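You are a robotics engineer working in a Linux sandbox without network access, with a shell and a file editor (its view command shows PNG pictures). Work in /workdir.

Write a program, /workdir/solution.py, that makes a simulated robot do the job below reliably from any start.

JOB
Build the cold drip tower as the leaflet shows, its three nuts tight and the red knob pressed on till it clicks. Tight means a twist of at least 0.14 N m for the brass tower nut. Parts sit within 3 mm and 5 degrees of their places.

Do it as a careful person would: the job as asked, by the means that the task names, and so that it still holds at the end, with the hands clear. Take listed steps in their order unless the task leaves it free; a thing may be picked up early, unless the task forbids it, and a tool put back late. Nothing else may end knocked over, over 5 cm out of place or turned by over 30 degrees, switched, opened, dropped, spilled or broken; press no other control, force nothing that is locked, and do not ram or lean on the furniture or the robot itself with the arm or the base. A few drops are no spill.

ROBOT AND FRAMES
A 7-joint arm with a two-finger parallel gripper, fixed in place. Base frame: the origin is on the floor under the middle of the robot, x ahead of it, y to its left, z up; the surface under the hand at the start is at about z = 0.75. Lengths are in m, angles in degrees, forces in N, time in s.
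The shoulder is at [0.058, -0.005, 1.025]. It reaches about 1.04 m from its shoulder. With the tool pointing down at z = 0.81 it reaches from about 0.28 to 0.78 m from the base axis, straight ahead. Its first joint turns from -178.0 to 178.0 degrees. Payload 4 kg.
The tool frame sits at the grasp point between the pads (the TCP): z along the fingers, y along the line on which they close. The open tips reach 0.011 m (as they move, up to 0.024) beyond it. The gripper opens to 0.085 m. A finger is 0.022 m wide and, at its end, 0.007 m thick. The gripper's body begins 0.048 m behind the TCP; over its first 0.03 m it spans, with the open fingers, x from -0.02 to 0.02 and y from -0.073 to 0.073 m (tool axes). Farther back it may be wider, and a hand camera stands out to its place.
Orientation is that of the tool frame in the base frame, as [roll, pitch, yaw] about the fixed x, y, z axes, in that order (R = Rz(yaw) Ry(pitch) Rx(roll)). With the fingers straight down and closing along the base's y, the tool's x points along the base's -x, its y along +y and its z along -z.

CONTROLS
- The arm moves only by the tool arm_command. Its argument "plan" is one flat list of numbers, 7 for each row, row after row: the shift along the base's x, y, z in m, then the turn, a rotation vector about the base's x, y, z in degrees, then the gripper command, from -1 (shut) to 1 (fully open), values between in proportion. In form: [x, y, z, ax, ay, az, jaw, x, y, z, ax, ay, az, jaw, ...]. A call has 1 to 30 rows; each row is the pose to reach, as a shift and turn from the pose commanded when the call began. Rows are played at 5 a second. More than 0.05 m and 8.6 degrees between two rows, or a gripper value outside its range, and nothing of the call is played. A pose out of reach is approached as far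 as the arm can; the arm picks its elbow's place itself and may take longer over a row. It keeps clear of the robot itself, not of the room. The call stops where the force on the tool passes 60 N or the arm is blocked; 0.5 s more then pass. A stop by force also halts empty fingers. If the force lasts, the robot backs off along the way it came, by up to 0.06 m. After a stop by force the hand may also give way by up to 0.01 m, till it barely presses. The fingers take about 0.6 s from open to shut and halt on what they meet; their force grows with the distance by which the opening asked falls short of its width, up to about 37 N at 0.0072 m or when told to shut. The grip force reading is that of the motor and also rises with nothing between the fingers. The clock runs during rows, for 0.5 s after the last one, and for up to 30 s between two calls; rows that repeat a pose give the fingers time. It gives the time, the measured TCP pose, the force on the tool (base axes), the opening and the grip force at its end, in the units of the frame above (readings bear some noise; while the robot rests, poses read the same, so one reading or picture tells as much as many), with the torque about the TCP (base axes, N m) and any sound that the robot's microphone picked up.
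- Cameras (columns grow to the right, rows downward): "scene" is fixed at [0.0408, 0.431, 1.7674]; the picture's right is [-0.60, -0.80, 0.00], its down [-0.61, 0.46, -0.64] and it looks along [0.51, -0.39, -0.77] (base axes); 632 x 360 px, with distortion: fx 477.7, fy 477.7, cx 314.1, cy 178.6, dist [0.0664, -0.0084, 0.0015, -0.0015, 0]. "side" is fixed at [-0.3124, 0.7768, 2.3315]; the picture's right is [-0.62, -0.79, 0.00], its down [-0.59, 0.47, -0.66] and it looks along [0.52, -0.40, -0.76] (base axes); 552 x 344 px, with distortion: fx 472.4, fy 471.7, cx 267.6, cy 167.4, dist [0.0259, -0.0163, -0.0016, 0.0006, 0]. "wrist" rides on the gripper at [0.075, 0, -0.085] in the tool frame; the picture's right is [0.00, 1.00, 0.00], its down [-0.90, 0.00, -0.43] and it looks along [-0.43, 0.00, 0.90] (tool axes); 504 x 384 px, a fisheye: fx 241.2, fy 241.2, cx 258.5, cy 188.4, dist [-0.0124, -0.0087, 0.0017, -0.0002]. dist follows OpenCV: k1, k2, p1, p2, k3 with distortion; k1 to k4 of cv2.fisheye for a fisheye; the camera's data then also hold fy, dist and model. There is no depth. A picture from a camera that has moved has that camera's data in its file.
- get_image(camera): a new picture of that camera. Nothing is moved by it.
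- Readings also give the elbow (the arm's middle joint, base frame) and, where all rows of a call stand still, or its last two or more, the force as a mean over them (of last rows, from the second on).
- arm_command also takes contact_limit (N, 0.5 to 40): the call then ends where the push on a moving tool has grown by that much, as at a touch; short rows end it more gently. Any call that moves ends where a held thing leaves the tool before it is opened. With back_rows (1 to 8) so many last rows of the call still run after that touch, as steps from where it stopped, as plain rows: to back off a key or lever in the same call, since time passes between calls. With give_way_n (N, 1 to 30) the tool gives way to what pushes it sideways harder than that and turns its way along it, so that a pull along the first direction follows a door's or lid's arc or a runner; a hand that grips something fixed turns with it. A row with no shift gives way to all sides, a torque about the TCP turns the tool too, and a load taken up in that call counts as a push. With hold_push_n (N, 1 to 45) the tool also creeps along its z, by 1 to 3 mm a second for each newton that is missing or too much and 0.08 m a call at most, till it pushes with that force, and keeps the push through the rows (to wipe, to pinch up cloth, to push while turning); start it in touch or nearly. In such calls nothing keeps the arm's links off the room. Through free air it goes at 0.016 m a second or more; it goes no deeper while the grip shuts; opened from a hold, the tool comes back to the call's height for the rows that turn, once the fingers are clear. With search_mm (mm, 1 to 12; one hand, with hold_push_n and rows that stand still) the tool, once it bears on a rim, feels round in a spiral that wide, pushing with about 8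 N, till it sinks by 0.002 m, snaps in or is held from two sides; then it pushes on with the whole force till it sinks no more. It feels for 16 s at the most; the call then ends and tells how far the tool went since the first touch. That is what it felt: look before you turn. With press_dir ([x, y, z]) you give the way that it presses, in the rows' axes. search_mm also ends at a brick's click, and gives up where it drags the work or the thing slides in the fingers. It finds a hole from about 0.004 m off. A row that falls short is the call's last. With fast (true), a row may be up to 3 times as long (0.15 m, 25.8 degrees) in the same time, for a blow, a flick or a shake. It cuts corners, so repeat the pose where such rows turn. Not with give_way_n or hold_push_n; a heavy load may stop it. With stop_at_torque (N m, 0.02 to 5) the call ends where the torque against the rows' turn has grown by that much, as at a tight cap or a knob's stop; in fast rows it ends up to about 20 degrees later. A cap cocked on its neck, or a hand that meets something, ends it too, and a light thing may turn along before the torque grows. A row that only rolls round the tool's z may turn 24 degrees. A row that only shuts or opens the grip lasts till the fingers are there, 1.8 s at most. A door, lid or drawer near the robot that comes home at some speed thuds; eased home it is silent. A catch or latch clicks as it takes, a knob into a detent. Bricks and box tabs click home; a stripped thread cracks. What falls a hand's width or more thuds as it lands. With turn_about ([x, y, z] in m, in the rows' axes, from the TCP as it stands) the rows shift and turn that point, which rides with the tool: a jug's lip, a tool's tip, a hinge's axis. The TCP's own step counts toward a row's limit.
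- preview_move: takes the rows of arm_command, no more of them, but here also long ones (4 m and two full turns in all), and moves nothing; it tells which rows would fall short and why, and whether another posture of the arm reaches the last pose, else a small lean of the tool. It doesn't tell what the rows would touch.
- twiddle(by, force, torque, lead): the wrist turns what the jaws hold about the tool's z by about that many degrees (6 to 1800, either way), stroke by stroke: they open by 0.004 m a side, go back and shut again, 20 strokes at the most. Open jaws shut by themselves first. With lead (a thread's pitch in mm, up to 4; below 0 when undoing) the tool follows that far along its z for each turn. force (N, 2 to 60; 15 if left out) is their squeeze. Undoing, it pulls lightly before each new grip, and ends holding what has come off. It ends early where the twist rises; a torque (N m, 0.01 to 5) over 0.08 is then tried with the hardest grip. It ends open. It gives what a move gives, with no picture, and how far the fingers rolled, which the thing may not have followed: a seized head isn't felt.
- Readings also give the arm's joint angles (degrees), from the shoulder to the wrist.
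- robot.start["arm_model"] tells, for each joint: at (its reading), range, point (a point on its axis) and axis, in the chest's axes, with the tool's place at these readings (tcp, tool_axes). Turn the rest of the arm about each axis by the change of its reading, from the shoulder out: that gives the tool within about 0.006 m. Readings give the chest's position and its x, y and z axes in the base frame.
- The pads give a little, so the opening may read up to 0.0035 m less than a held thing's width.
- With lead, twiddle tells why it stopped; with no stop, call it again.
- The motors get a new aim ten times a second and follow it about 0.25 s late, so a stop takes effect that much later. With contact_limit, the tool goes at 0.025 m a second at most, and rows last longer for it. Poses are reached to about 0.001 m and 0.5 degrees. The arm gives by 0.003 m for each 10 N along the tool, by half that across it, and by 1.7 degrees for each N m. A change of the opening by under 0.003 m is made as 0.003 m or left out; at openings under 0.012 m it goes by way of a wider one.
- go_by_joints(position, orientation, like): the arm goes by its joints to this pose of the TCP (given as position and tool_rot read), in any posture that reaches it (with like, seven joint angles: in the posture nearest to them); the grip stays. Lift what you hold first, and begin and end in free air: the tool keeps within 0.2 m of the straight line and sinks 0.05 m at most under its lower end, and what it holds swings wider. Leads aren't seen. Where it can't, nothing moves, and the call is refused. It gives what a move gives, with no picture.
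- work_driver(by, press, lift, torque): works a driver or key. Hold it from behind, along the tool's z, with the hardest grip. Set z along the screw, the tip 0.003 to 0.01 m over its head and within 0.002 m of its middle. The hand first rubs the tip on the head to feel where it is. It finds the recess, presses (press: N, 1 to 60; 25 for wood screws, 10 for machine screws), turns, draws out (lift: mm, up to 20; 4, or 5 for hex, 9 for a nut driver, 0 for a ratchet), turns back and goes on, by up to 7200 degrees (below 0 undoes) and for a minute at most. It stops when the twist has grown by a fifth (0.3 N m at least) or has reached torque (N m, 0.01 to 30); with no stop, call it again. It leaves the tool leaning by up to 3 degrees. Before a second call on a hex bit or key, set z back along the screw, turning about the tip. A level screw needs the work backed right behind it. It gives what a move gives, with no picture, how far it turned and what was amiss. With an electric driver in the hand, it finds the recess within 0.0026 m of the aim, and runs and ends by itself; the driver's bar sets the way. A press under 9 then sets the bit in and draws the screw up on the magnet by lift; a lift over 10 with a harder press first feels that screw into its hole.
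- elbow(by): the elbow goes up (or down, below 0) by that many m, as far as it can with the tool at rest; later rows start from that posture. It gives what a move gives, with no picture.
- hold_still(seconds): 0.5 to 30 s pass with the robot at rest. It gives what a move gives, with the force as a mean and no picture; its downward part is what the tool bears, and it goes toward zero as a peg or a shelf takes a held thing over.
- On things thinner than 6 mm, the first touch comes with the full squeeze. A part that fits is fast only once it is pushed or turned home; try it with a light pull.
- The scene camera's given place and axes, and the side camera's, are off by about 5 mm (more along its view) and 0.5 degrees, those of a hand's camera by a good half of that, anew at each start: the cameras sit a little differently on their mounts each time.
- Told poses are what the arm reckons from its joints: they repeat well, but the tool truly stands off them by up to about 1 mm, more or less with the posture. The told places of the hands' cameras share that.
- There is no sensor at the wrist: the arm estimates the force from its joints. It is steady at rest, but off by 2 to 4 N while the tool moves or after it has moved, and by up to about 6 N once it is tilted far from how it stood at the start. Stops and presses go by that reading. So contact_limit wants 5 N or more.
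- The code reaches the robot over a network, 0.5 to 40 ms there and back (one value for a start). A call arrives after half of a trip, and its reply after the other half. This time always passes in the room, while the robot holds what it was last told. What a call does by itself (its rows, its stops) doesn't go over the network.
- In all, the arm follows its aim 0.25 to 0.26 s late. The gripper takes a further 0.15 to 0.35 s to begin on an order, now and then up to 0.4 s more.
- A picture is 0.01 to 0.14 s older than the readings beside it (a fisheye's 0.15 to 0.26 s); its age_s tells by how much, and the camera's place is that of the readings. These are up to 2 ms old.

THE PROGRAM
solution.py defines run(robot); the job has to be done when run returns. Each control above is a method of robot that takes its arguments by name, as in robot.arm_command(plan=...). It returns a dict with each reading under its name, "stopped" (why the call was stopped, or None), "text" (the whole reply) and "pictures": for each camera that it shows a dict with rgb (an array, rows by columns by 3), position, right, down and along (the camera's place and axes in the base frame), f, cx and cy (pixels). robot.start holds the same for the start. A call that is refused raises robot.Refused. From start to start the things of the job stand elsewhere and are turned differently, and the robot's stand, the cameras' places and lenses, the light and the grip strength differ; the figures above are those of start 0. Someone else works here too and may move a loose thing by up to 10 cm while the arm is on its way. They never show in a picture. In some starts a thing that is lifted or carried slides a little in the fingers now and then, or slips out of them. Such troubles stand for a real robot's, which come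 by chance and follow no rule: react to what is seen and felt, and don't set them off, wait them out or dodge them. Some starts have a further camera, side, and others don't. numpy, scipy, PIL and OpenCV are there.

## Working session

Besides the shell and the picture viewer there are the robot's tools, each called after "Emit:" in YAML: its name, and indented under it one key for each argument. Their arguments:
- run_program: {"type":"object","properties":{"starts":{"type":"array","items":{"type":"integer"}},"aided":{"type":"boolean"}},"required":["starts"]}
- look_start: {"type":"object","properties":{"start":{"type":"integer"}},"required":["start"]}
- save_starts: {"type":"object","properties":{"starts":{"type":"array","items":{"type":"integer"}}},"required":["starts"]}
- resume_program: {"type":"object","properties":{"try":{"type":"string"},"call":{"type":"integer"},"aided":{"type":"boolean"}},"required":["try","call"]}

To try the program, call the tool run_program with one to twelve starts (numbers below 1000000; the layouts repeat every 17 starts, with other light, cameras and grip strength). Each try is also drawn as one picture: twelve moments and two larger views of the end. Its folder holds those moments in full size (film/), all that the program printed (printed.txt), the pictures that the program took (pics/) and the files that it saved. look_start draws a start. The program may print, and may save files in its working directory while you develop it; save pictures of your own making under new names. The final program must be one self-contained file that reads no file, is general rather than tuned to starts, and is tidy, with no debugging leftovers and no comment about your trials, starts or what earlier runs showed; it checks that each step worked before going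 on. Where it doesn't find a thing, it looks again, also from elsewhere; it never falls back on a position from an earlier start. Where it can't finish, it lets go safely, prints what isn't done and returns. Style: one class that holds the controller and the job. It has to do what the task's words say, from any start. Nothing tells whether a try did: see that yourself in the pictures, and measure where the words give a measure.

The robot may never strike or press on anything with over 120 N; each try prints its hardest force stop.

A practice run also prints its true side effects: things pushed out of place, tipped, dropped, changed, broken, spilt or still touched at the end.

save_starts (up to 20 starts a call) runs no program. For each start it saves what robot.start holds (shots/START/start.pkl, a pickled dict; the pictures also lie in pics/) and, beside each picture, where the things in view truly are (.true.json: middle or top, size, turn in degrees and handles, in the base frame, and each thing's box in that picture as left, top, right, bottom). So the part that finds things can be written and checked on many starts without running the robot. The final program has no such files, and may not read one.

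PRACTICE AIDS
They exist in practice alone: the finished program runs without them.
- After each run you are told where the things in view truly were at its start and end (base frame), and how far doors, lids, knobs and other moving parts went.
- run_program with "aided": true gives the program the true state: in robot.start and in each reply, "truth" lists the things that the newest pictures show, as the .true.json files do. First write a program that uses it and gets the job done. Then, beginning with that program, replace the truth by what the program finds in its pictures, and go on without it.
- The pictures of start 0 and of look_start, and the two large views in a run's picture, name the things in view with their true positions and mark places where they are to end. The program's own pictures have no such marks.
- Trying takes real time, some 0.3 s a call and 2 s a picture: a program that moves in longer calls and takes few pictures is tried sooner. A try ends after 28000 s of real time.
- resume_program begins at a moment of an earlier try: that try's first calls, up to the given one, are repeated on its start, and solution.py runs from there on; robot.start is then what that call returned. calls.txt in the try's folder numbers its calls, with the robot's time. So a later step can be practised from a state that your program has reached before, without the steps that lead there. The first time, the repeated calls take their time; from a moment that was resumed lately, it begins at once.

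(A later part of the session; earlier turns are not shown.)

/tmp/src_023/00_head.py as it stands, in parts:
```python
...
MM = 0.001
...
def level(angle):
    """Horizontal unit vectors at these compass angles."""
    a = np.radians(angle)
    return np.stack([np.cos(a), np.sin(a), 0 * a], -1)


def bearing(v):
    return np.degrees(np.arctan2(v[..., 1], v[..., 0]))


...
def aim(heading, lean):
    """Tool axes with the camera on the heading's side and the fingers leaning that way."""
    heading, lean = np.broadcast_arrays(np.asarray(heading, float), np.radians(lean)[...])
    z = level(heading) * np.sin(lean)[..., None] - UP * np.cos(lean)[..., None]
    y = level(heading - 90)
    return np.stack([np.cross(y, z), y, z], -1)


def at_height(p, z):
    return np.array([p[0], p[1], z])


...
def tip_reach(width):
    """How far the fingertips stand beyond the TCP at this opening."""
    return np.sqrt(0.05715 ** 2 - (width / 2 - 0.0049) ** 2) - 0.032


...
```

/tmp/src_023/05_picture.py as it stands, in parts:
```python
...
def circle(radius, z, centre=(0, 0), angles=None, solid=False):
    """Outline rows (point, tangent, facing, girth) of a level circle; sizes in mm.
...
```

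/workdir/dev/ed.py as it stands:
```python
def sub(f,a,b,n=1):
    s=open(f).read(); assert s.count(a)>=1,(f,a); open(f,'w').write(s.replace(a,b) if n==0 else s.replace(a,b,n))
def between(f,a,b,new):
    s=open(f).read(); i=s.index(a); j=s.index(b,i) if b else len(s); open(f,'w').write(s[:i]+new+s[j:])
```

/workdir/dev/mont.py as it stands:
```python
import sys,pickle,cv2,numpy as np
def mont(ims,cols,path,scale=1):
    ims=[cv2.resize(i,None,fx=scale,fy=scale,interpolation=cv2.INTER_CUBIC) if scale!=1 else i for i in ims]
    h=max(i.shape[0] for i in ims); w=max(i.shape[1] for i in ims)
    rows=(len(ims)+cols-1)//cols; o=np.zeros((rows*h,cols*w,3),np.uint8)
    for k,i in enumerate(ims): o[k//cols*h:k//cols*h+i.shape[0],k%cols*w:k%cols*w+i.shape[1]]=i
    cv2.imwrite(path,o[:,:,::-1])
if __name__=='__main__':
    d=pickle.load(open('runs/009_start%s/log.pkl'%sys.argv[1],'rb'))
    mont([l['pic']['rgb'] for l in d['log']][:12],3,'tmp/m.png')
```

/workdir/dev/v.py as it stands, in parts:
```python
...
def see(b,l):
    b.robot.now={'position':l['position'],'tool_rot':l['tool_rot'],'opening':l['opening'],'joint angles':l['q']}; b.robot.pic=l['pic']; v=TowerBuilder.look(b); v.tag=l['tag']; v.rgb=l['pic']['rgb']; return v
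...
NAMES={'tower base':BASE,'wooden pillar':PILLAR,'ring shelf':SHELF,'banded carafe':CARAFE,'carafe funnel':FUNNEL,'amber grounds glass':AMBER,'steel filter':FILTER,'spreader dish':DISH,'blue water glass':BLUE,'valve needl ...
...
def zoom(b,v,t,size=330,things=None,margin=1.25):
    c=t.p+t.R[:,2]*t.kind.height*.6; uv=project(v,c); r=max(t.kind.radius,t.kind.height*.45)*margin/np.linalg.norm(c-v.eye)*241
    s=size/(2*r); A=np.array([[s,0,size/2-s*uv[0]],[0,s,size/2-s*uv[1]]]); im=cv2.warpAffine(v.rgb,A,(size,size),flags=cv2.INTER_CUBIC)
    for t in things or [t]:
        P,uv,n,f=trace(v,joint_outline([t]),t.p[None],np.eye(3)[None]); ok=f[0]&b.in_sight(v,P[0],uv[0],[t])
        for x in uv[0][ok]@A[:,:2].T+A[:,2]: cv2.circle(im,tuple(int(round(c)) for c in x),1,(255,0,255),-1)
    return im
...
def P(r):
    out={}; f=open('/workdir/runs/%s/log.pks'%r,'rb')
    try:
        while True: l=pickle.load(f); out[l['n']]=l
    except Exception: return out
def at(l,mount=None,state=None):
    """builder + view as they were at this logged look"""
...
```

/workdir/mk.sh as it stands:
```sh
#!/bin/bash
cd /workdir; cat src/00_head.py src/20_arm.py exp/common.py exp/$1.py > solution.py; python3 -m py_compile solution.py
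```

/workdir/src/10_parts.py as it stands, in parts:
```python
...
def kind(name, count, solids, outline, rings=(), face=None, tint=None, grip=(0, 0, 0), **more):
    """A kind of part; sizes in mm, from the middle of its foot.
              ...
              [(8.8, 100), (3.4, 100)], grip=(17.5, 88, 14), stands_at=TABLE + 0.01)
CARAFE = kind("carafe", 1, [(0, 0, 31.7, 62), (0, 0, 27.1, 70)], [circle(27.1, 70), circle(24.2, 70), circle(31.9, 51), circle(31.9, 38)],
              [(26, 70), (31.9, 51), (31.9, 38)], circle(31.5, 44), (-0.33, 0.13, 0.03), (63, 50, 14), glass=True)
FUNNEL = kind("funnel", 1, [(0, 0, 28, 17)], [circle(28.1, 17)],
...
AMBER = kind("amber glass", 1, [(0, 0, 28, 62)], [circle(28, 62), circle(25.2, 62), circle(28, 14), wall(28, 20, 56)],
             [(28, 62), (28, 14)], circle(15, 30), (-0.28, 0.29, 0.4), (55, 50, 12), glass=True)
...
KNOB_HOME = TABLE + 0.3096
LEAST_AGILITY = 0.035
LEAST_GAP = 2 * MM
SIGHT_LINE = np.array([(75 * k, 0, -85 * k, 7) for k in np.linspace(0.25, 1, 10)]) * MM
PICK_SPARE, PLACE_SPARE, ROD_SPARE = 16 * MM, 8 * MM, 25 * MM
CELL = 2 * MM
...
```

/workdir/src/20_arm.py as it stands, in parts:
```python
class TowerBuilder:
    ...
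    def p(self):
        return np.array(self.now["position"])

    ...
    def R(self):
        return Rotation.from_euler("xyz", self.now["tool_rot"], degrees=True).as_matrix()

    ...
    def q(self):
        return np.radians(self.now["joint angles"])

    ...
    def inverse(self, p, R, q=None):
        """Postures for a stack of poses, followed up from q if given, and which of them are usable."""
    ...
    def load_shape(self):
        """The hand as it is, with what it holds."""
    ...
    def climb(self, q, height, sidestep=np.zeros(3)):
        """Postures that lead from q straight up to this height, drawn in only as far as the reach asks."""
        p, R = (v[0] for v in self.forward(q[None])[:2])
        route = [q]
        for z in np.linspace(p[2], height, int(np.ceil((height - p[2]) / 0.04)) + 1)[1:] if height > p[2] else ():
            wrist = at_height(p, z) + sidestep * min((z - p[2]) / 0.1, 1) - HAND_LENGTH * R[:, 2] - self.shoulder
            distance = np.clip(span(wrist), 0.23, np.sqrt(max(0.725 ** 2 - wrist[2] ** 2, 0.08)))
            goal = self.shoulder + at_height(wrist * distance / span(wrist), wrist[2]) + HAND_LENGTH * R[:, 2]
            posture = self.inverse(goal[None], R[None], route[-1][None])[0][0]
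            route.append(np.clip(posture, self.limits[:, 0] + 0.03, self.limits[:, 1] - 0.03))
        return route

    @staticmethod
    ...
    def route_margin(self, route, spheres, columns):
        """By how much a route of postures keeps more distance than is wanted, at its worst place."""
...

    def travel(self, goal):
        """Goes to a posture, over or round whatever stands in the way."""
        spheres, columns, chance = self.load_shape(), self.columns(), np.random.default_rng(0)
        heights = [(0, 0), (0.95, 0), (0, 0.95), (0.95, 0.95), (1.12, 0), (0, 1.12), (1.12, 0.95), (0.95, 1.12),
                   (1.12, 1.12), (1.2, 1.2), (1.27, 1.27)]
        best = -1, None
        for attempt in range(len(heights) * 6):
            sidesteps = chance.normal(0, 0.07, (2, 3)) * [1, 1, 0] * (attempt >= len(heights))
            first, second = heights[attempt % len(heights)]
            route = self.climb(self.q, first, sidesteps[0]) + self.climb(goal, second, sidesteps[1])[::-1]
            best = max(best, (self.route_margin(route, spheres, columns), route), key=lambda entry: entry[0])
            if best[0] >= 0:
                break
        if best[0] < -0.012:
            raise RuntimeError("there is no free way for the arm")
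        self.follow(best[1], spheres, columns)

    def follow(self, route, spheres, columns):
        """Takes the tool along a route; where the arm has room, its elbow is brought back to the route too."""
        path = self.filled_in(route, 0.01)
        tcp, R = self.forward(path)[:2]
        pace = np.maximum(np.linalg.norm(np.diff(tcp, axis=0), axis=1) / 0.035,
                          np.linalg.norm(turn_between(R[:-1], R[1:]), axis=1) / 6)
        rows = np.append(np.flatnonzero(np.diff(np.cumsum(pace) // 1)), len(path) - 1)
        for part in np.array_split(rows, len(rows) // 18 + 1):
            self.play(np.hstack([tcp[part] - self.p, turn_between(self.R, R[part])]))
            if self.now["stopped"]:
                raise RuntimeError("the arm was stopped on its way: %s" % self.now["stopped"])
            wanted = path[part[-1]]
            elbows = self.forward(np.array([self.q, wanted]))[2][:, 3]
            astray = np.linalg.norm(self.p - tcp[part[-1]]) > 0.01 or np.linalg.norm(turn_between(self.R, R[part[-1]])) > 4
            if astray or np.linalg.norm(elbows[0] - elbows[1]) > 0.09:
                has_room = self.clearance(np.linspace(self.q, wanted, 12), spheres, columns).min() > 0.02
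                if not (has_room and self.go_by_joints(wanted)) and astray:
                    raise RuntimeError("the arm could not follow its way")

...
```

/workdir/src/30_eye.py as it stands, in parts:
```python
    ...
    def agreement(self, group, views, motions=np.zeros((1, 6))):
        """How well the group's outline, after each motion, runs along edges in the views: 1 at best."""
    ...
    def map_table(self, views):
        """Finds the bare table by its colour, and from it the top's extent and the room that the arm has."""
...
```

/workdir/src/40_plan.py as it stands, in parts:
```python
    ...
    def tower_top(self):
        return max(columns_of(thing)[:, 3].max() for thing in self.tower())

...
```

Emit:
run_program:
  starts: [0]
  aided: true

```text
start 0: the program ran to its end; ended at 60 s after 50 calls; force stops 0; side effects: drip base is still touched; picture: runs/025_start0/film.png
truly, at the start (base frame, m): tower base middle [0.655, -0.029, 0.877], turned -90.0 degrees; wooden pillar middle [0.491, 0.282, 0.81], turned -86.0 degrees; wooden pillar middle [0.543, 0.285, 0.81], turned -86.0 degrees; wooden pillar middle [0.494, 0.232, 0.81], turned -86.0 degrees; ring shelf middle [0.709, 0.169, 0.756], turned 1.0 degrees; wooden pillar middle [0.546, 0.235, 0.81], turned -86.0 degrees; wooden pillar middle [0.498, 0.182, 0.81], turned -86.0 degrees; wooden pillar middle [0.55, 0.185, 0.81], turned -86.0 degrees; ring shelf middle [0.883, 0.308, 0.756], turned -63.0 degrees; banded carafe middle [0.804, 0.046, 0.785], turned 158.0 degrees; carafe funnel middle [0.446, -0.01, 0.758], turned 152.0 degrees; amber grounds glass middle [0.502, -0.301, 0.781], turned -12.0 degrees; steel filter middle [0.379, -0.431,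 0.777], turned -137.0 degrees; spreader dish middle [0.492, -0.166, 0.757], turned -172.0 degrees; blue water glass middle [0.723, -0.485, 0.789], turned 110.0 degrees; valve needle middle [0.527, 0.136, 0.812], turned -86.0 degrees
truly, at the end (base frame, m): tower base middle [0.655, -0.029, 0.877], turned -90.0 degrees; wooden pillar middle [0.491, 0.282, 0.81], turned -86.0 degrees; wooden pillar middle [0.543, 0.285, 0.81], turned -86.0 degrees; wooden pillar middle [0.494, 0.232, 0.81], turned -86.0 degrees; ring shelf middle [0.709, 0.169, 0.756], turned 1.0 degrees; wooden pillar middle [0.546, 0.235, 0.81], turned -86.0 degrees; wooden pillar middle [0.498, 0.182, 0.81], turned -86.0 degrees; wooden pillar middle [0.55, 0.185, 0.81], turned -86.0 degrees; ring shelf middle [0.883, 0.308, 0.756], turned -63.0 degrees; banded carafe middle [0.804, 0.046, 0.785], turned 158.0 degrees; carafe funnel middle [0.446, -0.01, 0.758], turned 152.0 degrees; amber grounds glass middle [0.502, -0.301, 0.781], turned -12.0 degrees; steel filter middle [0.379, -0.431, 0.777], turned -137.0 degrees; spreader dish middle [0.492, -0.166, 0.757], turned -172.0 degrees; blue water glass middle [0.723, -0.485, 0.789], turned 110.0 degrees; valve needle middle [0.527, 0.136, 0.812], turned -86.0 degrees
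start [-0.2  0.1]
down [ 0.8 -0.1] 1.0197 None
 rest [ 0.7 -0.3] 1.02
 rest [ 0.7 -0.3] 1.0199
 rest [ 0.7 -0.3] 1.0199
slow corr [0.3 0. ] 1.0143
slow corr [-0.3  0.6] 1.0076
slow corr [-0.3 -0.9] 1.0013
slow none [-0.3 -0.9] 0.9955
slow none [-0.2 -0.9] 0.9896
slow none [-0.1 -1.1] 0.9841
fast none [-0.2 -0.8] 0.9684
fast none [-0.2 -0.7] 0.9536
fast none [ 0.  -0.5] 0.9382
(1, 0) [1.2 0.1 0.4] (1, 0) [-0.1 -0.1 -0.1] (-1, 0) [0.  0.  0.1] (-1, 0) [-1.4 -0.3  0.1] (0, 1) [-0.1  1.7  0.1] (0, 1) [ 0.9  0.8 -0.1] (0, -1) [-0.7 -1.1  0.3] (0, -1) [ 0.  -1.5 -0.2] 
start [0.  0.6]
down [ 0.1 -0.6] 1.0198 None
 rest [ 0.1 -0.6] 1.0198
 rest [ 0.1 -0.6] 1.0198
 rest [ 0.1 -0.6] 1.0198
slow corr [-0.3 -0.2] 1.0136
slow corr [ 0.  -0.2] 1.0082
slow corr [ 0.  -0.1] 1.0018
slow none [ 0.1 -0.1] 0.9959
slow none [0.3 0.1] 0.99
slow none [0.1 0.2] 0.9834
fast none [0.7 0.4] 0.9689
fast none [0.1 0. ] 0.954
fast none [ 1.2 -0.5] 0.9476
(1, 0) [0.1 0.3 0.3] (1, 0) [0.2 0.1 0.1] (-1, 0) [0.  0.  0.1] (-1, 0) [-0.7  0.1 -0.1] (0, 1) [-0.1  0.2  0.1] (0, 1) [-0.6  0.2  0.3] (0, -1) [0.1 0.  0. ] (0, -1) [ 0.  -0.1 -0.1]
```

```bash
cd /workdir && python3 - <<'EOF'
exec(open('dev/ed.py').read())
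sub('src/10_parts.py','''[(0, 0, 31.7, 62), (0, 0, 27.1, 70)], [circle(27.1, 70), circle(24.2, 70), circle(31.9, 51), circle(31.9, 38)],
              [(26, 70),''','''[(0, 0, 31.7, 62), (0, 0, 26, 70)],
              [circle(25.9, 70), circle(23.2, 70), circle(31.9, 51), circle(31.9, 38)],
              [(25.9, 70),''')
EOF
cat > dev/t27.py <<'EOF'
exec(open('dev/v.py').read())
from multiprocessing import Pool
def one(r):
    out=[]; ls=P(r)
    for n,l in ls.items():
        if l['tag']!='held' or l.get('traced') is None or not any(x[4] for x in l['things']): continue
        b,v=at(l); part=b.held; x,y,z=b.R.T
        pads=b.p+z*(tip_reach(b.width)-part.kind.grip_depth/2)
        swing=lambda a,d: np.r_[np.cross(a*np.radians(d),part.p-pads),a*d]
        down=np.r_[-part.R[:,2]*MM,0,0,0]
        s=np.arange(-1,13,.5); t=np.arange(-14,14.1,1)
        ms=b.agreement([part],[v],np.outer(s,down)); mt=b.agreement([part],[v],np.outer(t,swing(y,1)))
        m0=max(ms[np.abs(s)<=1].max(),mt[np.abs(t)<=1].max())
        c=[q for q in l['truth'] if NAMES.get(q['name']) is part.kind]; tr=''
        if c:
            mid=part.p+part.R[:,2]*part.kind.height/2; q=min(c,key=lambda q:np.linalg.norm(q['centre']-mid)); tr=(round((q['centre'][2]-mid[2])*1e3,1),q['tilt'])
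        if max(ms.max(),mt.max())>m0+.03 or (tr and (abs(tr[0])>2 or tr[1]>2)):
            out.append('%s #%d %-12s m0 %.2f slide %.1f +%.2f | tilt %d +%.2f | true dz,tilt %s'%(r,n,part.kind.name,m0,s[ms.argmax()],ms.max()-m0,t[mt.argmax()],mt.max()-m0,tr))
    return out
with Pool(8) as p:
    for o in p.map(one,[r[5:] for r in sorted(glob.glob('runs/02[34]_*'))]): print(*o,sep='\n') if o else 0
EOF
nproc; python3 dev/t27.py
```

```text
2
023_start18 #46 pillar       m0 0.69 slide 3.0 +0.04 | tilt 1 +-0.04 | true dz,tilt (np.float64(-0.6), 0)
023_start18 #58 amber glass  m0 0.25 slide 4.0 +0.37 | tilt 3 +0.08 | true dz,tilt (np.float64(-3.4), 1)
023_start18 #88 pillar       m0 0.36 slide -1.0 +0.00 | tilt 7 +0.12 | true dz,tilt (np.float64(0.9), 1)
023_start20 #48 pillar       m0 0.71 slide 3.0 +0.03 | tilt 0 +-0.01 | true dz,tilt (np.float64(0.0), 0)
023_start22 #112 nut          m0 0.56 slide -0.5 +-0.01 | tilt 7 +0.03 | true dz,tilt 
023_start24 #123 nut          m0 0.44 slide 2.5 +0.19 | tilt -10 +-0.04 | true dz,tilt 
023_start24 #142 nut          m0 0.63 slide -1.0 +0.00 | tilt 5 +0.03 | true dz,tilt 
023_start29 #44 filter       m0 0.35 slide 4.5 +0.11 | tilt 4 +0.10 | true dz,tilt (np.float64(-5.3), 0)
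023_start29 #45 filter       m0 0.46 slide 4.5 +0.08 | tilt 1 +-0.03 | true dz,tilt (np.float64(-5.2), 1)
023_start29 #178 dish         m0 0.10 slide 6.5 +0.43 | tilt 14 +0.29 | true dz,tilt (np.float64(-6.3), 0)
023_start29 #190 pillar       m0 0.36 slide 5.0 +0.11 | tilt -2 +0.05 | true dz,tilt (np.float64(-4.0), 0)
023_start29 #208 nut          m0 0.51 slide 0.0 +0.00 | tilt 5 +0.06 | true dz,tilt 
024_start21 #77 pillar       m0 0.57 slide 3.0 +0.03 | tilt -2 +0.00 | true dz,tilt (np.float64(-0.0), 1)
024_start21 #113 nut          m0 0.57 slide -0.5 +0.00 | tilt 6 +0.06 | true dz,tilt 
024_start23 #45 pillar       m0 0.74 slide 2.5 +0.04 | tilt 1 +-0.05 | true dz,tilt (np.float64(-0.1), 0)
024_start23 #51 shelf        m0 0.33 slide 5.5 +0.31 | tilt -14 +0.10 | true dz,tilt (np.float64(-4.8), 1)
024_start23 #57 amber glass  m0 0.37 slide 5.5 +0.27 | tilt 10 +0.43 | true dz,tilt (np.float64(-0.3), 1)
024_start23 #112 nut          m0 0.50 slide -0.5 +-0.01 | tilt 4 +0.05 | true dz,tilt 
024_start25 #23 carafe       m0 0.62 slide -1.0 +-0.05 | tilt -2 +0.07 | true dz,tilt (np.float64(0.1), 2)
024_start25 #30 funnel       m0 0.40 slide -1.0 +0.00 | tilt -8 +0.37 | true dz,tilt (np.float64(0.4), 9)
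024_start25 #42 pillar       m0 0.70 slide 2.0 +0.04 | tilt 0 +-0.05 | true dz,tilt (np.float64(-0.0), 0)
024_start25 #92 pillar       m0 0.26 slide 6.5 +0.13 | tilt -3 +0.26 | true dz,tilt (np.float64(0.1), 2)
024_start25 #98 shelf        m0 0.60 slide -1.0 +-0.01 | tilt 4 +0.10 | true dz,tilt (np.float64(1.6), 4)
024_start25 #111 nut          m0 0.51 slide 0.0 +-0.01 | tilt 4 +0.04 | true dz,tilt 
024_start26 #139 lid          m0 0.53 slide 1.0 +0.00 | tilt -11 +0.03 | true dz,tilt 
024_start27 #39 funnel       m0 0.20 slide 4.0 +0.41 | tilt 9 +0.46 | true dz,tilt (np.float64(-0.1), 9)
024_start27 #83 dish         m0 0.51 slide 1.5 +0.00 | tilt 4 +0.06 | true dz,tilt (np.float64(0.1), 4)
024_start27 #121 nut          m0 0.43 slide 0.0 +-0.01 | tilt 5 +0.09 | true dz,tilt 
024_start27 #151 knob         m0 0.36 slide 0.5 +-0.00 | tilt 8 +0.03 | true dz,tilt 
024_start31 #29 funnel       m0 0.21 slide 4.5 +0.37 | tilt 9 +0.45 | true dz,tilt (np.float64(0.2), 9)
024_start31 #113 nut          m0 0.41 slide -0.5 +0.00 | tilt 8 +0.10 | true dz,tilt 
024_start31 #125 nut          m0 0.43 slide -0.5 +-0.01 | tilt 5 +0.09 | true dz,tilt 
024_start34 #32 funnel       m0 0.19 slide 4.5 +0.54 | tilt 11 +0.45 | true dz,tilt (np.float64(0.1), 11)
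024_start34 #92 dish         m0 0.38 slide 1.5 +-0.00 | tilt 4 +0.06 | true dz,tilt (np.float64(-0.1), 3)
024_start34 #128 nut          m0 0.48 slide -0.5 +-0.00 | tilt 6 +0.11 | true dz,tilt 
024_start46 #126 shelf        m0 0.21 slide 6.0 +0.19 | tilt 4 +0.01 | true dz,tilt (np.float64(-5.0), 2)
024_start46 #145 dish         m0 0.56 slide 0.5 +-0.10 | tilt 3 +0.06 | true dz,tilt (np.float64(-0.7), 3)
024_start46 #181 nut          m0 0.49 slide -0.5 +0.00 | tilt 7 +0.03 | true dz,tilt 
024_start46 #199 needle       m0 0.52 slide 1.5 +-0.01 | tilt 3 +0.03 | true dz,tilt (np.float64(0.3), 0)
```

```bash
cd /workdir && awk '/PICK amber/{f=1} /PICK filter/{f=0} f' runs/024_start23/dev.txt | cut -c1-190 | head -22; cat > dev/t28.py <<'EOF'
exec(open('dev/v.py').read())
ims=[]
for r,n in [('024_start23',55),('024_start23',56),('024_start23',57),('024_start27',121),('024_start31',113),('024_start34',128)]:
    ls=P(r); b,v=at(ls[n]); t=b.held or [t for t in b.things if t.kind is AMBER][0]
    ims.append(zoom(b,v,t,400,margin=1.6 if t.kind is AMBER else 2.5))
cv2.imwrite('/tmp/a.png',np.vstack([np.hstack(ims[:3]),np.hstack(ims[3:])])[...,::-1])
EOF
python3 dev/t28.py
```

```text
 397 PICK amber glass [ 726.  -560.7] lean 45 gap 12.0 [-40.  61.  -0.  57.  -0.  17.   1.] real 379 call 243
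 408    #53 confirm amber glass 1 agree 0.60 moved [-0.1  0.6] 0.0 TRUE-EST [ 0.1 -0.9  0. ] tilt 0
 411    #54 confirm amber glass 1 agree 0.58 moved [-0.2 -0.1] 0.0 TRUE-EST [ 0.3 -0.8  0. ] tilt 0
 416       gripped TRUE-EST [ 0.4 -0.9  0. ] tilt 0 traced 94 grip-plan [-0.3  0.1 -0.2]
 418       #56 lifted agree 0.76 TRUE-EST [ 0.1 -1.2  0.1] tilt 0
 424       in hand agree 0.33>0.70 moved [ 0.2 -0.3 -5.5] turn(tool) [-0. -0.  0.] w55.1 TRUE-EST [-1.   0.5  5.2] tilt 1
 428       down to [-0.1 -0.   5.2]
 429       down to [ 0.2 -0.3 -3.8]
 429    sink True off [ 0.2 -0.3 -3.8] F [ 1.7  1.9 -1.1]
 433    #58 confirm amber glass 1 agree 0.84 moved [-0.8  0.4] 0.0 TRUE-EST [-0.2 -1.4  0. ] tilt 0
 433 PICK amber glass [ 339.2 -403.6] lean 0 gap 12.0 [-56.  36.  -0.  92.   0.  52.   0.] real 406 call 272
 439    #59 confirm amber glass 1 agree 0.69 moved [-0.7 -0.8] 0.0 TRUE-EST [ 0.6 -0.6  0. ] tilt 0
 443    #60 confirm amber glass 1 agree 0.72 moved [-0.3  0.1] 0.0 TRUE-EST [ 0.8 -0.7  0. ] tilt 0
 447       gripped TRUE-EST [ 0.7 -0.6  0. ] tilt 0 traced 135 grip-plan [0.2 0.2 0.7]
 448       #62 lifted agree 0.74 TRUE-EST [ 0.9 -0.4 -0.5] tilt 0
 456    #63 sight agree 0.78 shelf agree 0.88 moved [0.6 0.3] off base [ 0.2 -0.1] TRUE-EST [ 0.  -0.1  0. ] tilt 0 yaw 0.4
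 456       in hand agree 0.67>0.67 moved [0.1 0.  0.2] turn(tool) [-0.  -0.1  0. ] w55.1 TRUE-EST [1.1 1.  0.1] tilt 0
 463       down to [ 0.3  0.4 18.7]
 465       > stopped in row 8: TOUCH foot [ 605.5 -111.6  874.3] F [-0.3  1.   0.5] w55.1
 466       > stopped in row 4: TOUCH foot [ 605.6 -111.2  874.1] F [0.  0.4 0.4] w55.1
 467       BEAR 0.0  [ 0.2 -0.1 -0.1] foot 874.0 F [-2.3  0.1  7.7]
 468       in hand agree 0.47>0.47 moved [-0.   0.  -0.2] turn(tool) [-0. -0.  0.] w55.1 TRUE-EST [1.5 0.1 0.1] tilt 1
```

View /tmp/a.png

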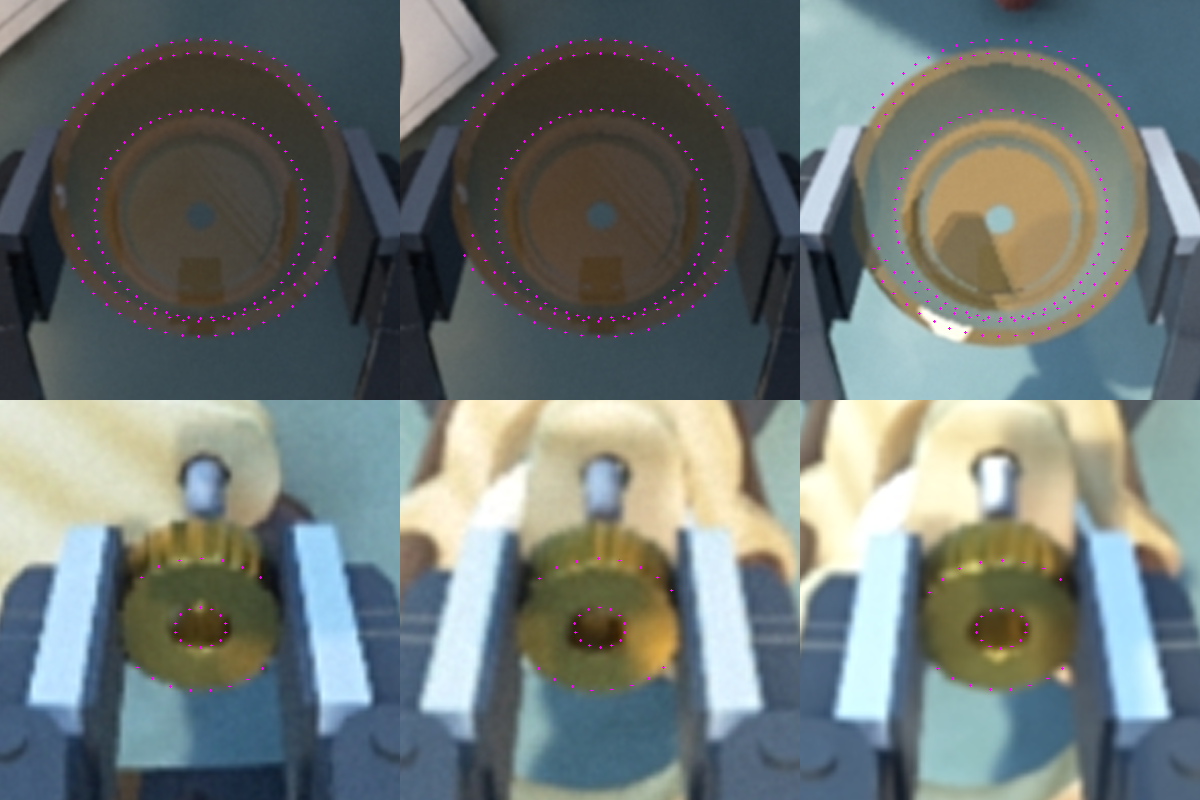

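```bash
cd /workdir && grep -h -i "twist\|rolled" runs/022_start1/dev.txt | cut -c1-330 | head -4; grep -h -B7 -A3 "left the tool" runs/024_start46/dev.txt | cut -c1-200 | head -14; grep -n "DRAG\|MISHAP\|SURVEY\|confirm base 1 " runs/024_start46/dev.txt | cut -c1-170
```

```text
 758    #104 confirm base 6 agree 0.61 moved [-0.7 -0.3] -0.2 TRUE-EST [ 1.3 -0.4  0. ] tilt 0 yaw 0.1
 758    #104 confirm pillar 1 agree 0.42 moved [-0.1 -0.4] 0.0 TRUE-EST [0.8 0.8 0. ] tilt 0
 758 PICK shelf [487.2 -45. ] lean 0 gap 12.0 [ -8.  37.  -0. 101.   0.  42.  70.] real 671 call 492
 766    #105 confirm shelf 1 agree 0.90 moved [-0.1 -0.3] 0.1 TRUE-EST [-0.1  0.4  0. ] tilt 0 yaw 0.4
 770    #106 confirm shelf 1 agree 0.90 moved [ 0.3 -0. ] -0.0 TRUE-EST [-0.4  0.4  0. ] tilt 0 yaw 0.4
 774       gripped TRUE-EST [-0.5  0.3  0. ] tilt 0 yaw -0.3 traced 142 grip-plan [-0.5 -1.5 -0.2]
 775       #108 lifted agree 0.79 TRUE-EST [0.1 0.4 0.2] tilt 0 yaw -0.3
 776       > stopped in row 4: the held thing left the tool foot [488.6 -47.2 910.9] F [ 0.1  1.  -0.7] w0.0
 776 MISHAP stopped in row 4: the held thing left the tool; the commanded pose is now the measured one
 779 SURVEY from #109
 807    #115 confirm base 6 agree 0.60 moved [0.6 0. ] -0.1 TRUE-EST [ 0.6 -0.4  0. ] tilt 0 yaw 0.1
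 807    #115 confirm base 6 agree 0.60 moved [-0.2  0.1] -0.2 TRUE-EST [ 0.6 -0.4  0. ] tilt 0 yaw 0.1
1:   0 SURVEY from #1
3:  26    #7 confirm base 1 agree 0.73 moved [-0.  -0.1] 0.1 TRUE-EST [-4.4  0.2  0. ] tilt 0 yaw -0.5
4:  26    #7 confirm base 1 agree 0.73 moved [ 0. -0.] -0.0 TRUE-EST [-4.4  0.2  0. ] tilt 0 yaw -0.4
16: 122 DRAG [-61.8 -50.8   0. ] gap 12.0 off 30 [-55.  35.  -9. 101.  53. -30. -33.]
17: 162    #27 confirm base 1 agree 0.81 moved [ 7.7 -7.5] -6.3 TRUE-EST [0.5 0.  0. ] tilt 0 yaw -0.3
18: 162    #27 confirm base 1 agree 0.81 moved [-0. -0.] 0.0 TRUE-EST [0.5 0.  0. ] tilt 0 yaw -0.3
29: 193 DRAG [-69.6  -7.7   0. ] gap 12.0 off 40 [-43.  31.  -0. 108.  -2. -27.   1.]
30: 231    #37 confirm base 1 agree 0.78 moved [ 3.4 -6.7] -3.2 TRUE-EST [0.8 0.1 0. ] tilt 0 yaw -0.1
31: 231    #37 confirm base 1 agree 0.78 moved [-0. -0.] 0.0 TRUE-EST [0.8 0.1 0. ] tilt 0 yaw -0.2
32: 231 DRAG [-81.4  24.6   0. ] gap 12.0 off 40 [-29.  30.   6. 110. -55. -36.  33.]
34: 276    #41 confirm base 1 agree 0.82 moved [ 1.4 -7.4] -1.2 TRUE-EST [0.3 0.3 0. ] tilt 0 yaw 0.4
35: 276    #41 confirm base 1 agree 0.82 moved [ 0. -0.] 0.0 TRUE-EST [0.3 0.3 0. ] tilt 0 yaw 0.4
56: 342 DRAG [-80.2  50.9   0. ] gap 12.0 off -20 [-76.  58.  -1.  43. -54. 103. 111.]
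57: 382    #57 confirm base 1 agree 0.81 moved [ 0.9 -5.5] -7.6 TRUE-EST [0.5 0.3 0. ] tilt 0 yaw 0.5
58: 382    #57 confirm base 1 agree 0.81 moved [ 0. -0.] 0.0 TRUE-EST [0.5 0.3 0. ] tilt 0 yaw 0.5
59: 382 MISHAP the base stands too far off
60: 385 SURVEY from #58
61: 408    #64 confirm base 1 agree 0.83 moved [-0.  0.] 0.1 TRUE-EST [0.5 0.3 0. ] tilt 0 yaw 0.4
62: 408    #64 confirm base 1 agree 0.83 moved [-0.   0.1] 0.0 TRUE-EST [0.5 0.3 0. ] tilt 0 yaw 0.4
173: 776 MISHAP stopped in row 4: the held thing left the tool; the commanded pose is now the measured one
174: 779 SURVEY from #109
```

```bash
cd /workdir && grep -h -i "twist\|rolled\|torque" runs/022_start1/dev.txt runs/022_start1/printed.txt runs/022_start8/dev.txt| cut -c1-400 | head -5; grep -n -A8 "def tighten" runs/022_start1/solution.py | tail -12; grep -rh -i "rolled" runs/01[0-9]*/printed.txt | head -3 | cut -c1-600
```

```text
 922       > mean force: [-0.89, -0.85, 1.34] | fingers rolled: 890.0 foot [657.1 -20.3 995.2] F [-1.  -0.7  1.4] w33.6
 992       > mean force: [-0.84, -0.82, 1.36] | fingers rolled: 900.0 foot [658.  -20.  994.3] F [-0.8 -0.7  1.5] w31.5
1040       > mean force: [-0.94, -0.83, 1.63] | fingers rolled: 336.0 foot [657.8 -20.7 993.5] F [-0.9 -0.9  1.7] w31.5
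1140       > mean force: [-0.75, -0.29, 2.17] | fingers rolled: 910.0 foot [570.8 -81.5 991.3] F [-0.8 -0.3  2.4] w31.5
1211       > mean force: [-1.31, -0.58, 1.04] | fingers rolled: 900.0 foot [570.6 -81.3 990.6] F [-1.1 -0.5  1.1] w31.5
1148:    def tighten(self):
1149-        for _ in range(6):
1150-            self.take(self.robot.twiddle(by=1800, force=20, torque=NUT_TORQUE, lead=1.0))
1151-            if self.now["stopped"]:
1152-                break
1153-        self.jaw = 2 * self.width / FULL_WIDTH - 1
1154-        if "torque asked for" not in (self.now["stopped"] or ""):
1155-            raise RuntimeError("the nut did not get tight")
1156-
TW ['fingers rolled: 880.0', 'strokes: 6'] [0.08, -0.09, 0.13]
TW ['fingers rolled: 900.0', 'strokes: 6'] [-0.11, 0.04, 0.13]
```

```bash
cd /workdir && cp -r src /tmp/src_024 && python3 - <<'EOF'
exec(open('dev/ed.py').read())
between('src/20_arm.py','    def travel(self, goal):','    def follow(self','''    def routes(self, goal):
        """Routes to a posture, the plainest first: over the top, then also with sidesteps or the arm drawn in."""
        chance = np.random.default_rng(0)
        for attempt, (first, second) in itertools.product(range(16), ROUTE_HEIGHTS):
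            sidesteps = chance.normal(0, 0.07, (2, 3)) * [1, 1, 0] * (attempt % 4 > 1)
            up, down = self.climb(self.q, first, sidesteps[0]), self.climb(goal, second, sidesteps[1])
            drawn_in = (up[-1] + down[-1]) / 2 + chance.normal([0, -0.2, 0, 0.4, 0, 0, 0], [0.4, 0.3, 0, 0.3, 0, 0, 0])
            yield up + [self.within_limits(drawn_in)] * (attempt % 2) + down[::-1]

    def travel(self, goal):
        """Goes to a posture, over or round whatever stands in the way."""
        spheres, columns, best = self.load_shape(), self.columns(), (-1, None)
        for route in self.routes(goal):
            best = max(best, (self.route_margin(route, spheres, columns), route), key=lambda entry: entry[0])
            if best[0] >= 0:
                break
        if best[0] < -0.012:
            raise RuntimeError("there is no free way for the arm")
        self.follow(best[1], spheres, columns)

''')
sub('src/20_arm.py','''            posture = self.inverse(goal[None], R[None], route[-1][None])[0][0]
            route.append(np.clip(posture, self.limits[:, 0] + 0.03, self.limits[:, 1] - 0.03))
        return route
''','''            route.append(self.within_limits(self.inverse(goal[None], R[None], route[-1][None])[0][0]))
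        return route

    def within_limits(self, q):
        return np.clip(q, self.limits[:, 0] + 0.03, self.limits[:, 1] - 0.03)
''')
sub('src/10_parts.py','LEAST_AGILITY = 0.035\n','''LEAST_AGILITY = 0.035
ROUTE_HEIGHTS = [(0, 0), (0.95, 0), (0, 0.95), (0.95, 0.95), (1.12, 0), (0, 1.12), (1.12, 0.95), (0.95, 1.12),
                 (1.12, 1.12), (1.2, 1.2), (1.27, 1.27)]
''')
EOF
cat > dev/t23.py <<'EOF'
exec(open('dev/v.py').read())
for r,n in (('024_start36',44),('024_start31',35)):
    ls=P(r); b,v=at(ls[18]); views=[see(b,ls[n]) for n in range(1,18)]
    b.map_table(views); room=b.room
    l=ls[n]; b,v=at(l); b.room=room
    part=b.held; b.held=None; part.p=at_height(part.p,.766); part.placed=True
    q=b.q; p,R=b.p,b.R
    for z in (1.1,1.07,1.04,1.0,.96,.92,.88,.86,.9,.95,1.0,1.04):
        q,ok=b.inverse(at_height(p,z)[None],R[None],q[None]); q=q[0]
    b.now={**b.now,'joint angles':np.degrees(q),'position':at_height(p,1.04),'opening':.0265}
    spot=b.base.p; heading=bearing(spot-b.shoulder)
    g,ok=b.inverse(at_height(spot-0.06*level(heading),b.tower_top()+.06)[None],aim([heading],0)); print(np.degrees(q).round(),np.degrees(g).round(),ok)
    sph,col=b.load_shape(),b.columns(); t0=time.time()
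    m=[]
    for i,route in enumerate(b.routes(g[0])):
        m.append(b.route_margin(route,sph,col))
        if m[-1]>=0: print(i,np.degrees(route).round()[[0,len(route)//2,-1]].tolist())
    print(np.round(np.sort(m)[-10:]*1e3,1),time.time()-t0)
EOF
python3 dev/t23.py
```

```text
[ -0.  43.  56.  90.  88. -92. -62.] [[-5. 28.  0. 66. -0. 86.  0.]] [ True]
11 [[-0.0, 43.0, 56.0, 90.0, 88.0, -92.0, -62.0], [22.0, 19.0, 28.0, 86.0, 44.0, -3.0, -31.0], [-5.0, 28.0, 0.0, 66.0, -0.0, 86.0, 0.0]]
12 [[-0.0, 43.0, 56.0, 90.0, 88.0, -92.0, -62.0], [-15.0, 20.0, 28.0, 100.0, 44.0, -3.0, -31.0], [-5.0, 28.0, 0.0, 66.0, -0.0, 86.0, 0.0]]
18 [[-0.0, 43.0, 56.0, 90.0, 88.0, -92.0, -62.0], [-5.0, 28.0, 0.0, 56.0, -0.0, 96.0, 0.0], [-5.0, 28.0, 0.0, 66.0, -0.0, 86.0, 0.0]]
21 [[-0.0, 43.0, 56.0, 90.0, 88.0, -92.0, -62.0], [28.0, 29.0, 30.0, 58.0, 46.0, 7.0, -48.0], [-5.0, 28.0, 0.0, 66.0, -0.0, 86.0, 0.0]]
56 [[-0.0, 43.0, 56.0, 90.0, 88.0, -92.0, -62.0], [-31.0, 20.0, 28.0, 91.0, 44.0, -3.0, -31.0], [-5.0, 28.0, 0.0, 66.0, -0.0, 86.0, 0.0]]
59 [[-0.0, 43.0, 56.0, 90.0, 88.0, -92.0, -62.0], [1.0, 38.0, 59.0, 82.0, 92.0, -94.0, -73.0], [-5.0, 28.0, 0.0, 66.0, -0.0, 86.0, 0.0]]
63 [[-0.0, 43.0, 56.0, 90.0, 88.0, -92.0, -62.0], [-18.0, 20.0, 29.0, 91.0, 46.0, 1.0, -36.0], [-5.0, 28.0, 0.0, 66.0, -0.0, 86.0, 0.0]]
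64 [[-0.0, 43.0, 56.0, 90.0, 88.0, -92.0, -62.0], [-25.0, 22.0, 30.0, 84.0, 46.0, 8.0, -42.0], [-5.0, 28.0, 0.0, 66.0, -0.0, 86.0, 0.0]]
106 [[-0.0, 43.0, 56.0, 90.0, 88.0, -92.0, -62.0], [-5.0, 28.0, 0.0, 56.0, -0.0, 96.0, 0.0], [-5.0, 28.0, 0.0, 66.0, -0.0, 86.0, 0.0]]
150 [[-0.0, 43.0, 56.0, 90.0, 88.0, -92.0, -62.0], [-5.0, 28.0, 0.0, 56.0, -0.0, 96.0, 0.0], [-5.0, 28.0, 0.0, 66.0, -0.0, 86.0, 0.0]]
171 [[-0.0, 43.0, 56.0, 90.0, 88.0, -92.0, -62.0], [-15.0, 44.0, 56.0, 69.0, 89.0, -103.0, -73.0], [-5.0, 28.0, 0.0, 66.0, -0.0, 86.0, 0.0]]
[0.1 0.3 0.5 0.6 0.8 0.9 1.1 1.5 1.7 2.5] 2.323788642883301
[ -54.   53.   38.   58.   97. -104.  -66.] [[-45.  30.   0.  63.  -0.  87.   0.]] [ True]
18 [[-54.0, 53.0, 38.0, 58.0, 97.0, -104.0, -66.0], [-45.0, 30.0, 0.0, 53.0, -0.0, 97.0, 0.0], [-45.0, 30.0, 0.0, 63.0, -0.0, 87.0, 0.0]]
59 [[-54.0, 53.0, 38.0, 58.0, 97.0, -104.0, -66.0], [-56.0, 50.0, 37.0, 48.0, 96.0, -108.0, -77.0], [-45.0, 30.0, 0.0, 63.0, -0.0, 87.0, 0.0]]
80 [[-54.0, 53.0, 38.0, 58.0, 97.0, -104.0, -66.0], [-25.0, 30.0, 19.0, 90.0, 49.0, -8.0, -33.0], [-45.0, 30.0, 0.0, 63.0, -0.0, 87.0, 0.0]]
[-4.3 -3.8 -3.5 -3.5 -3.4 -2.7 -0.8  0.2  1.   1.4] 2.3032732009887695
```

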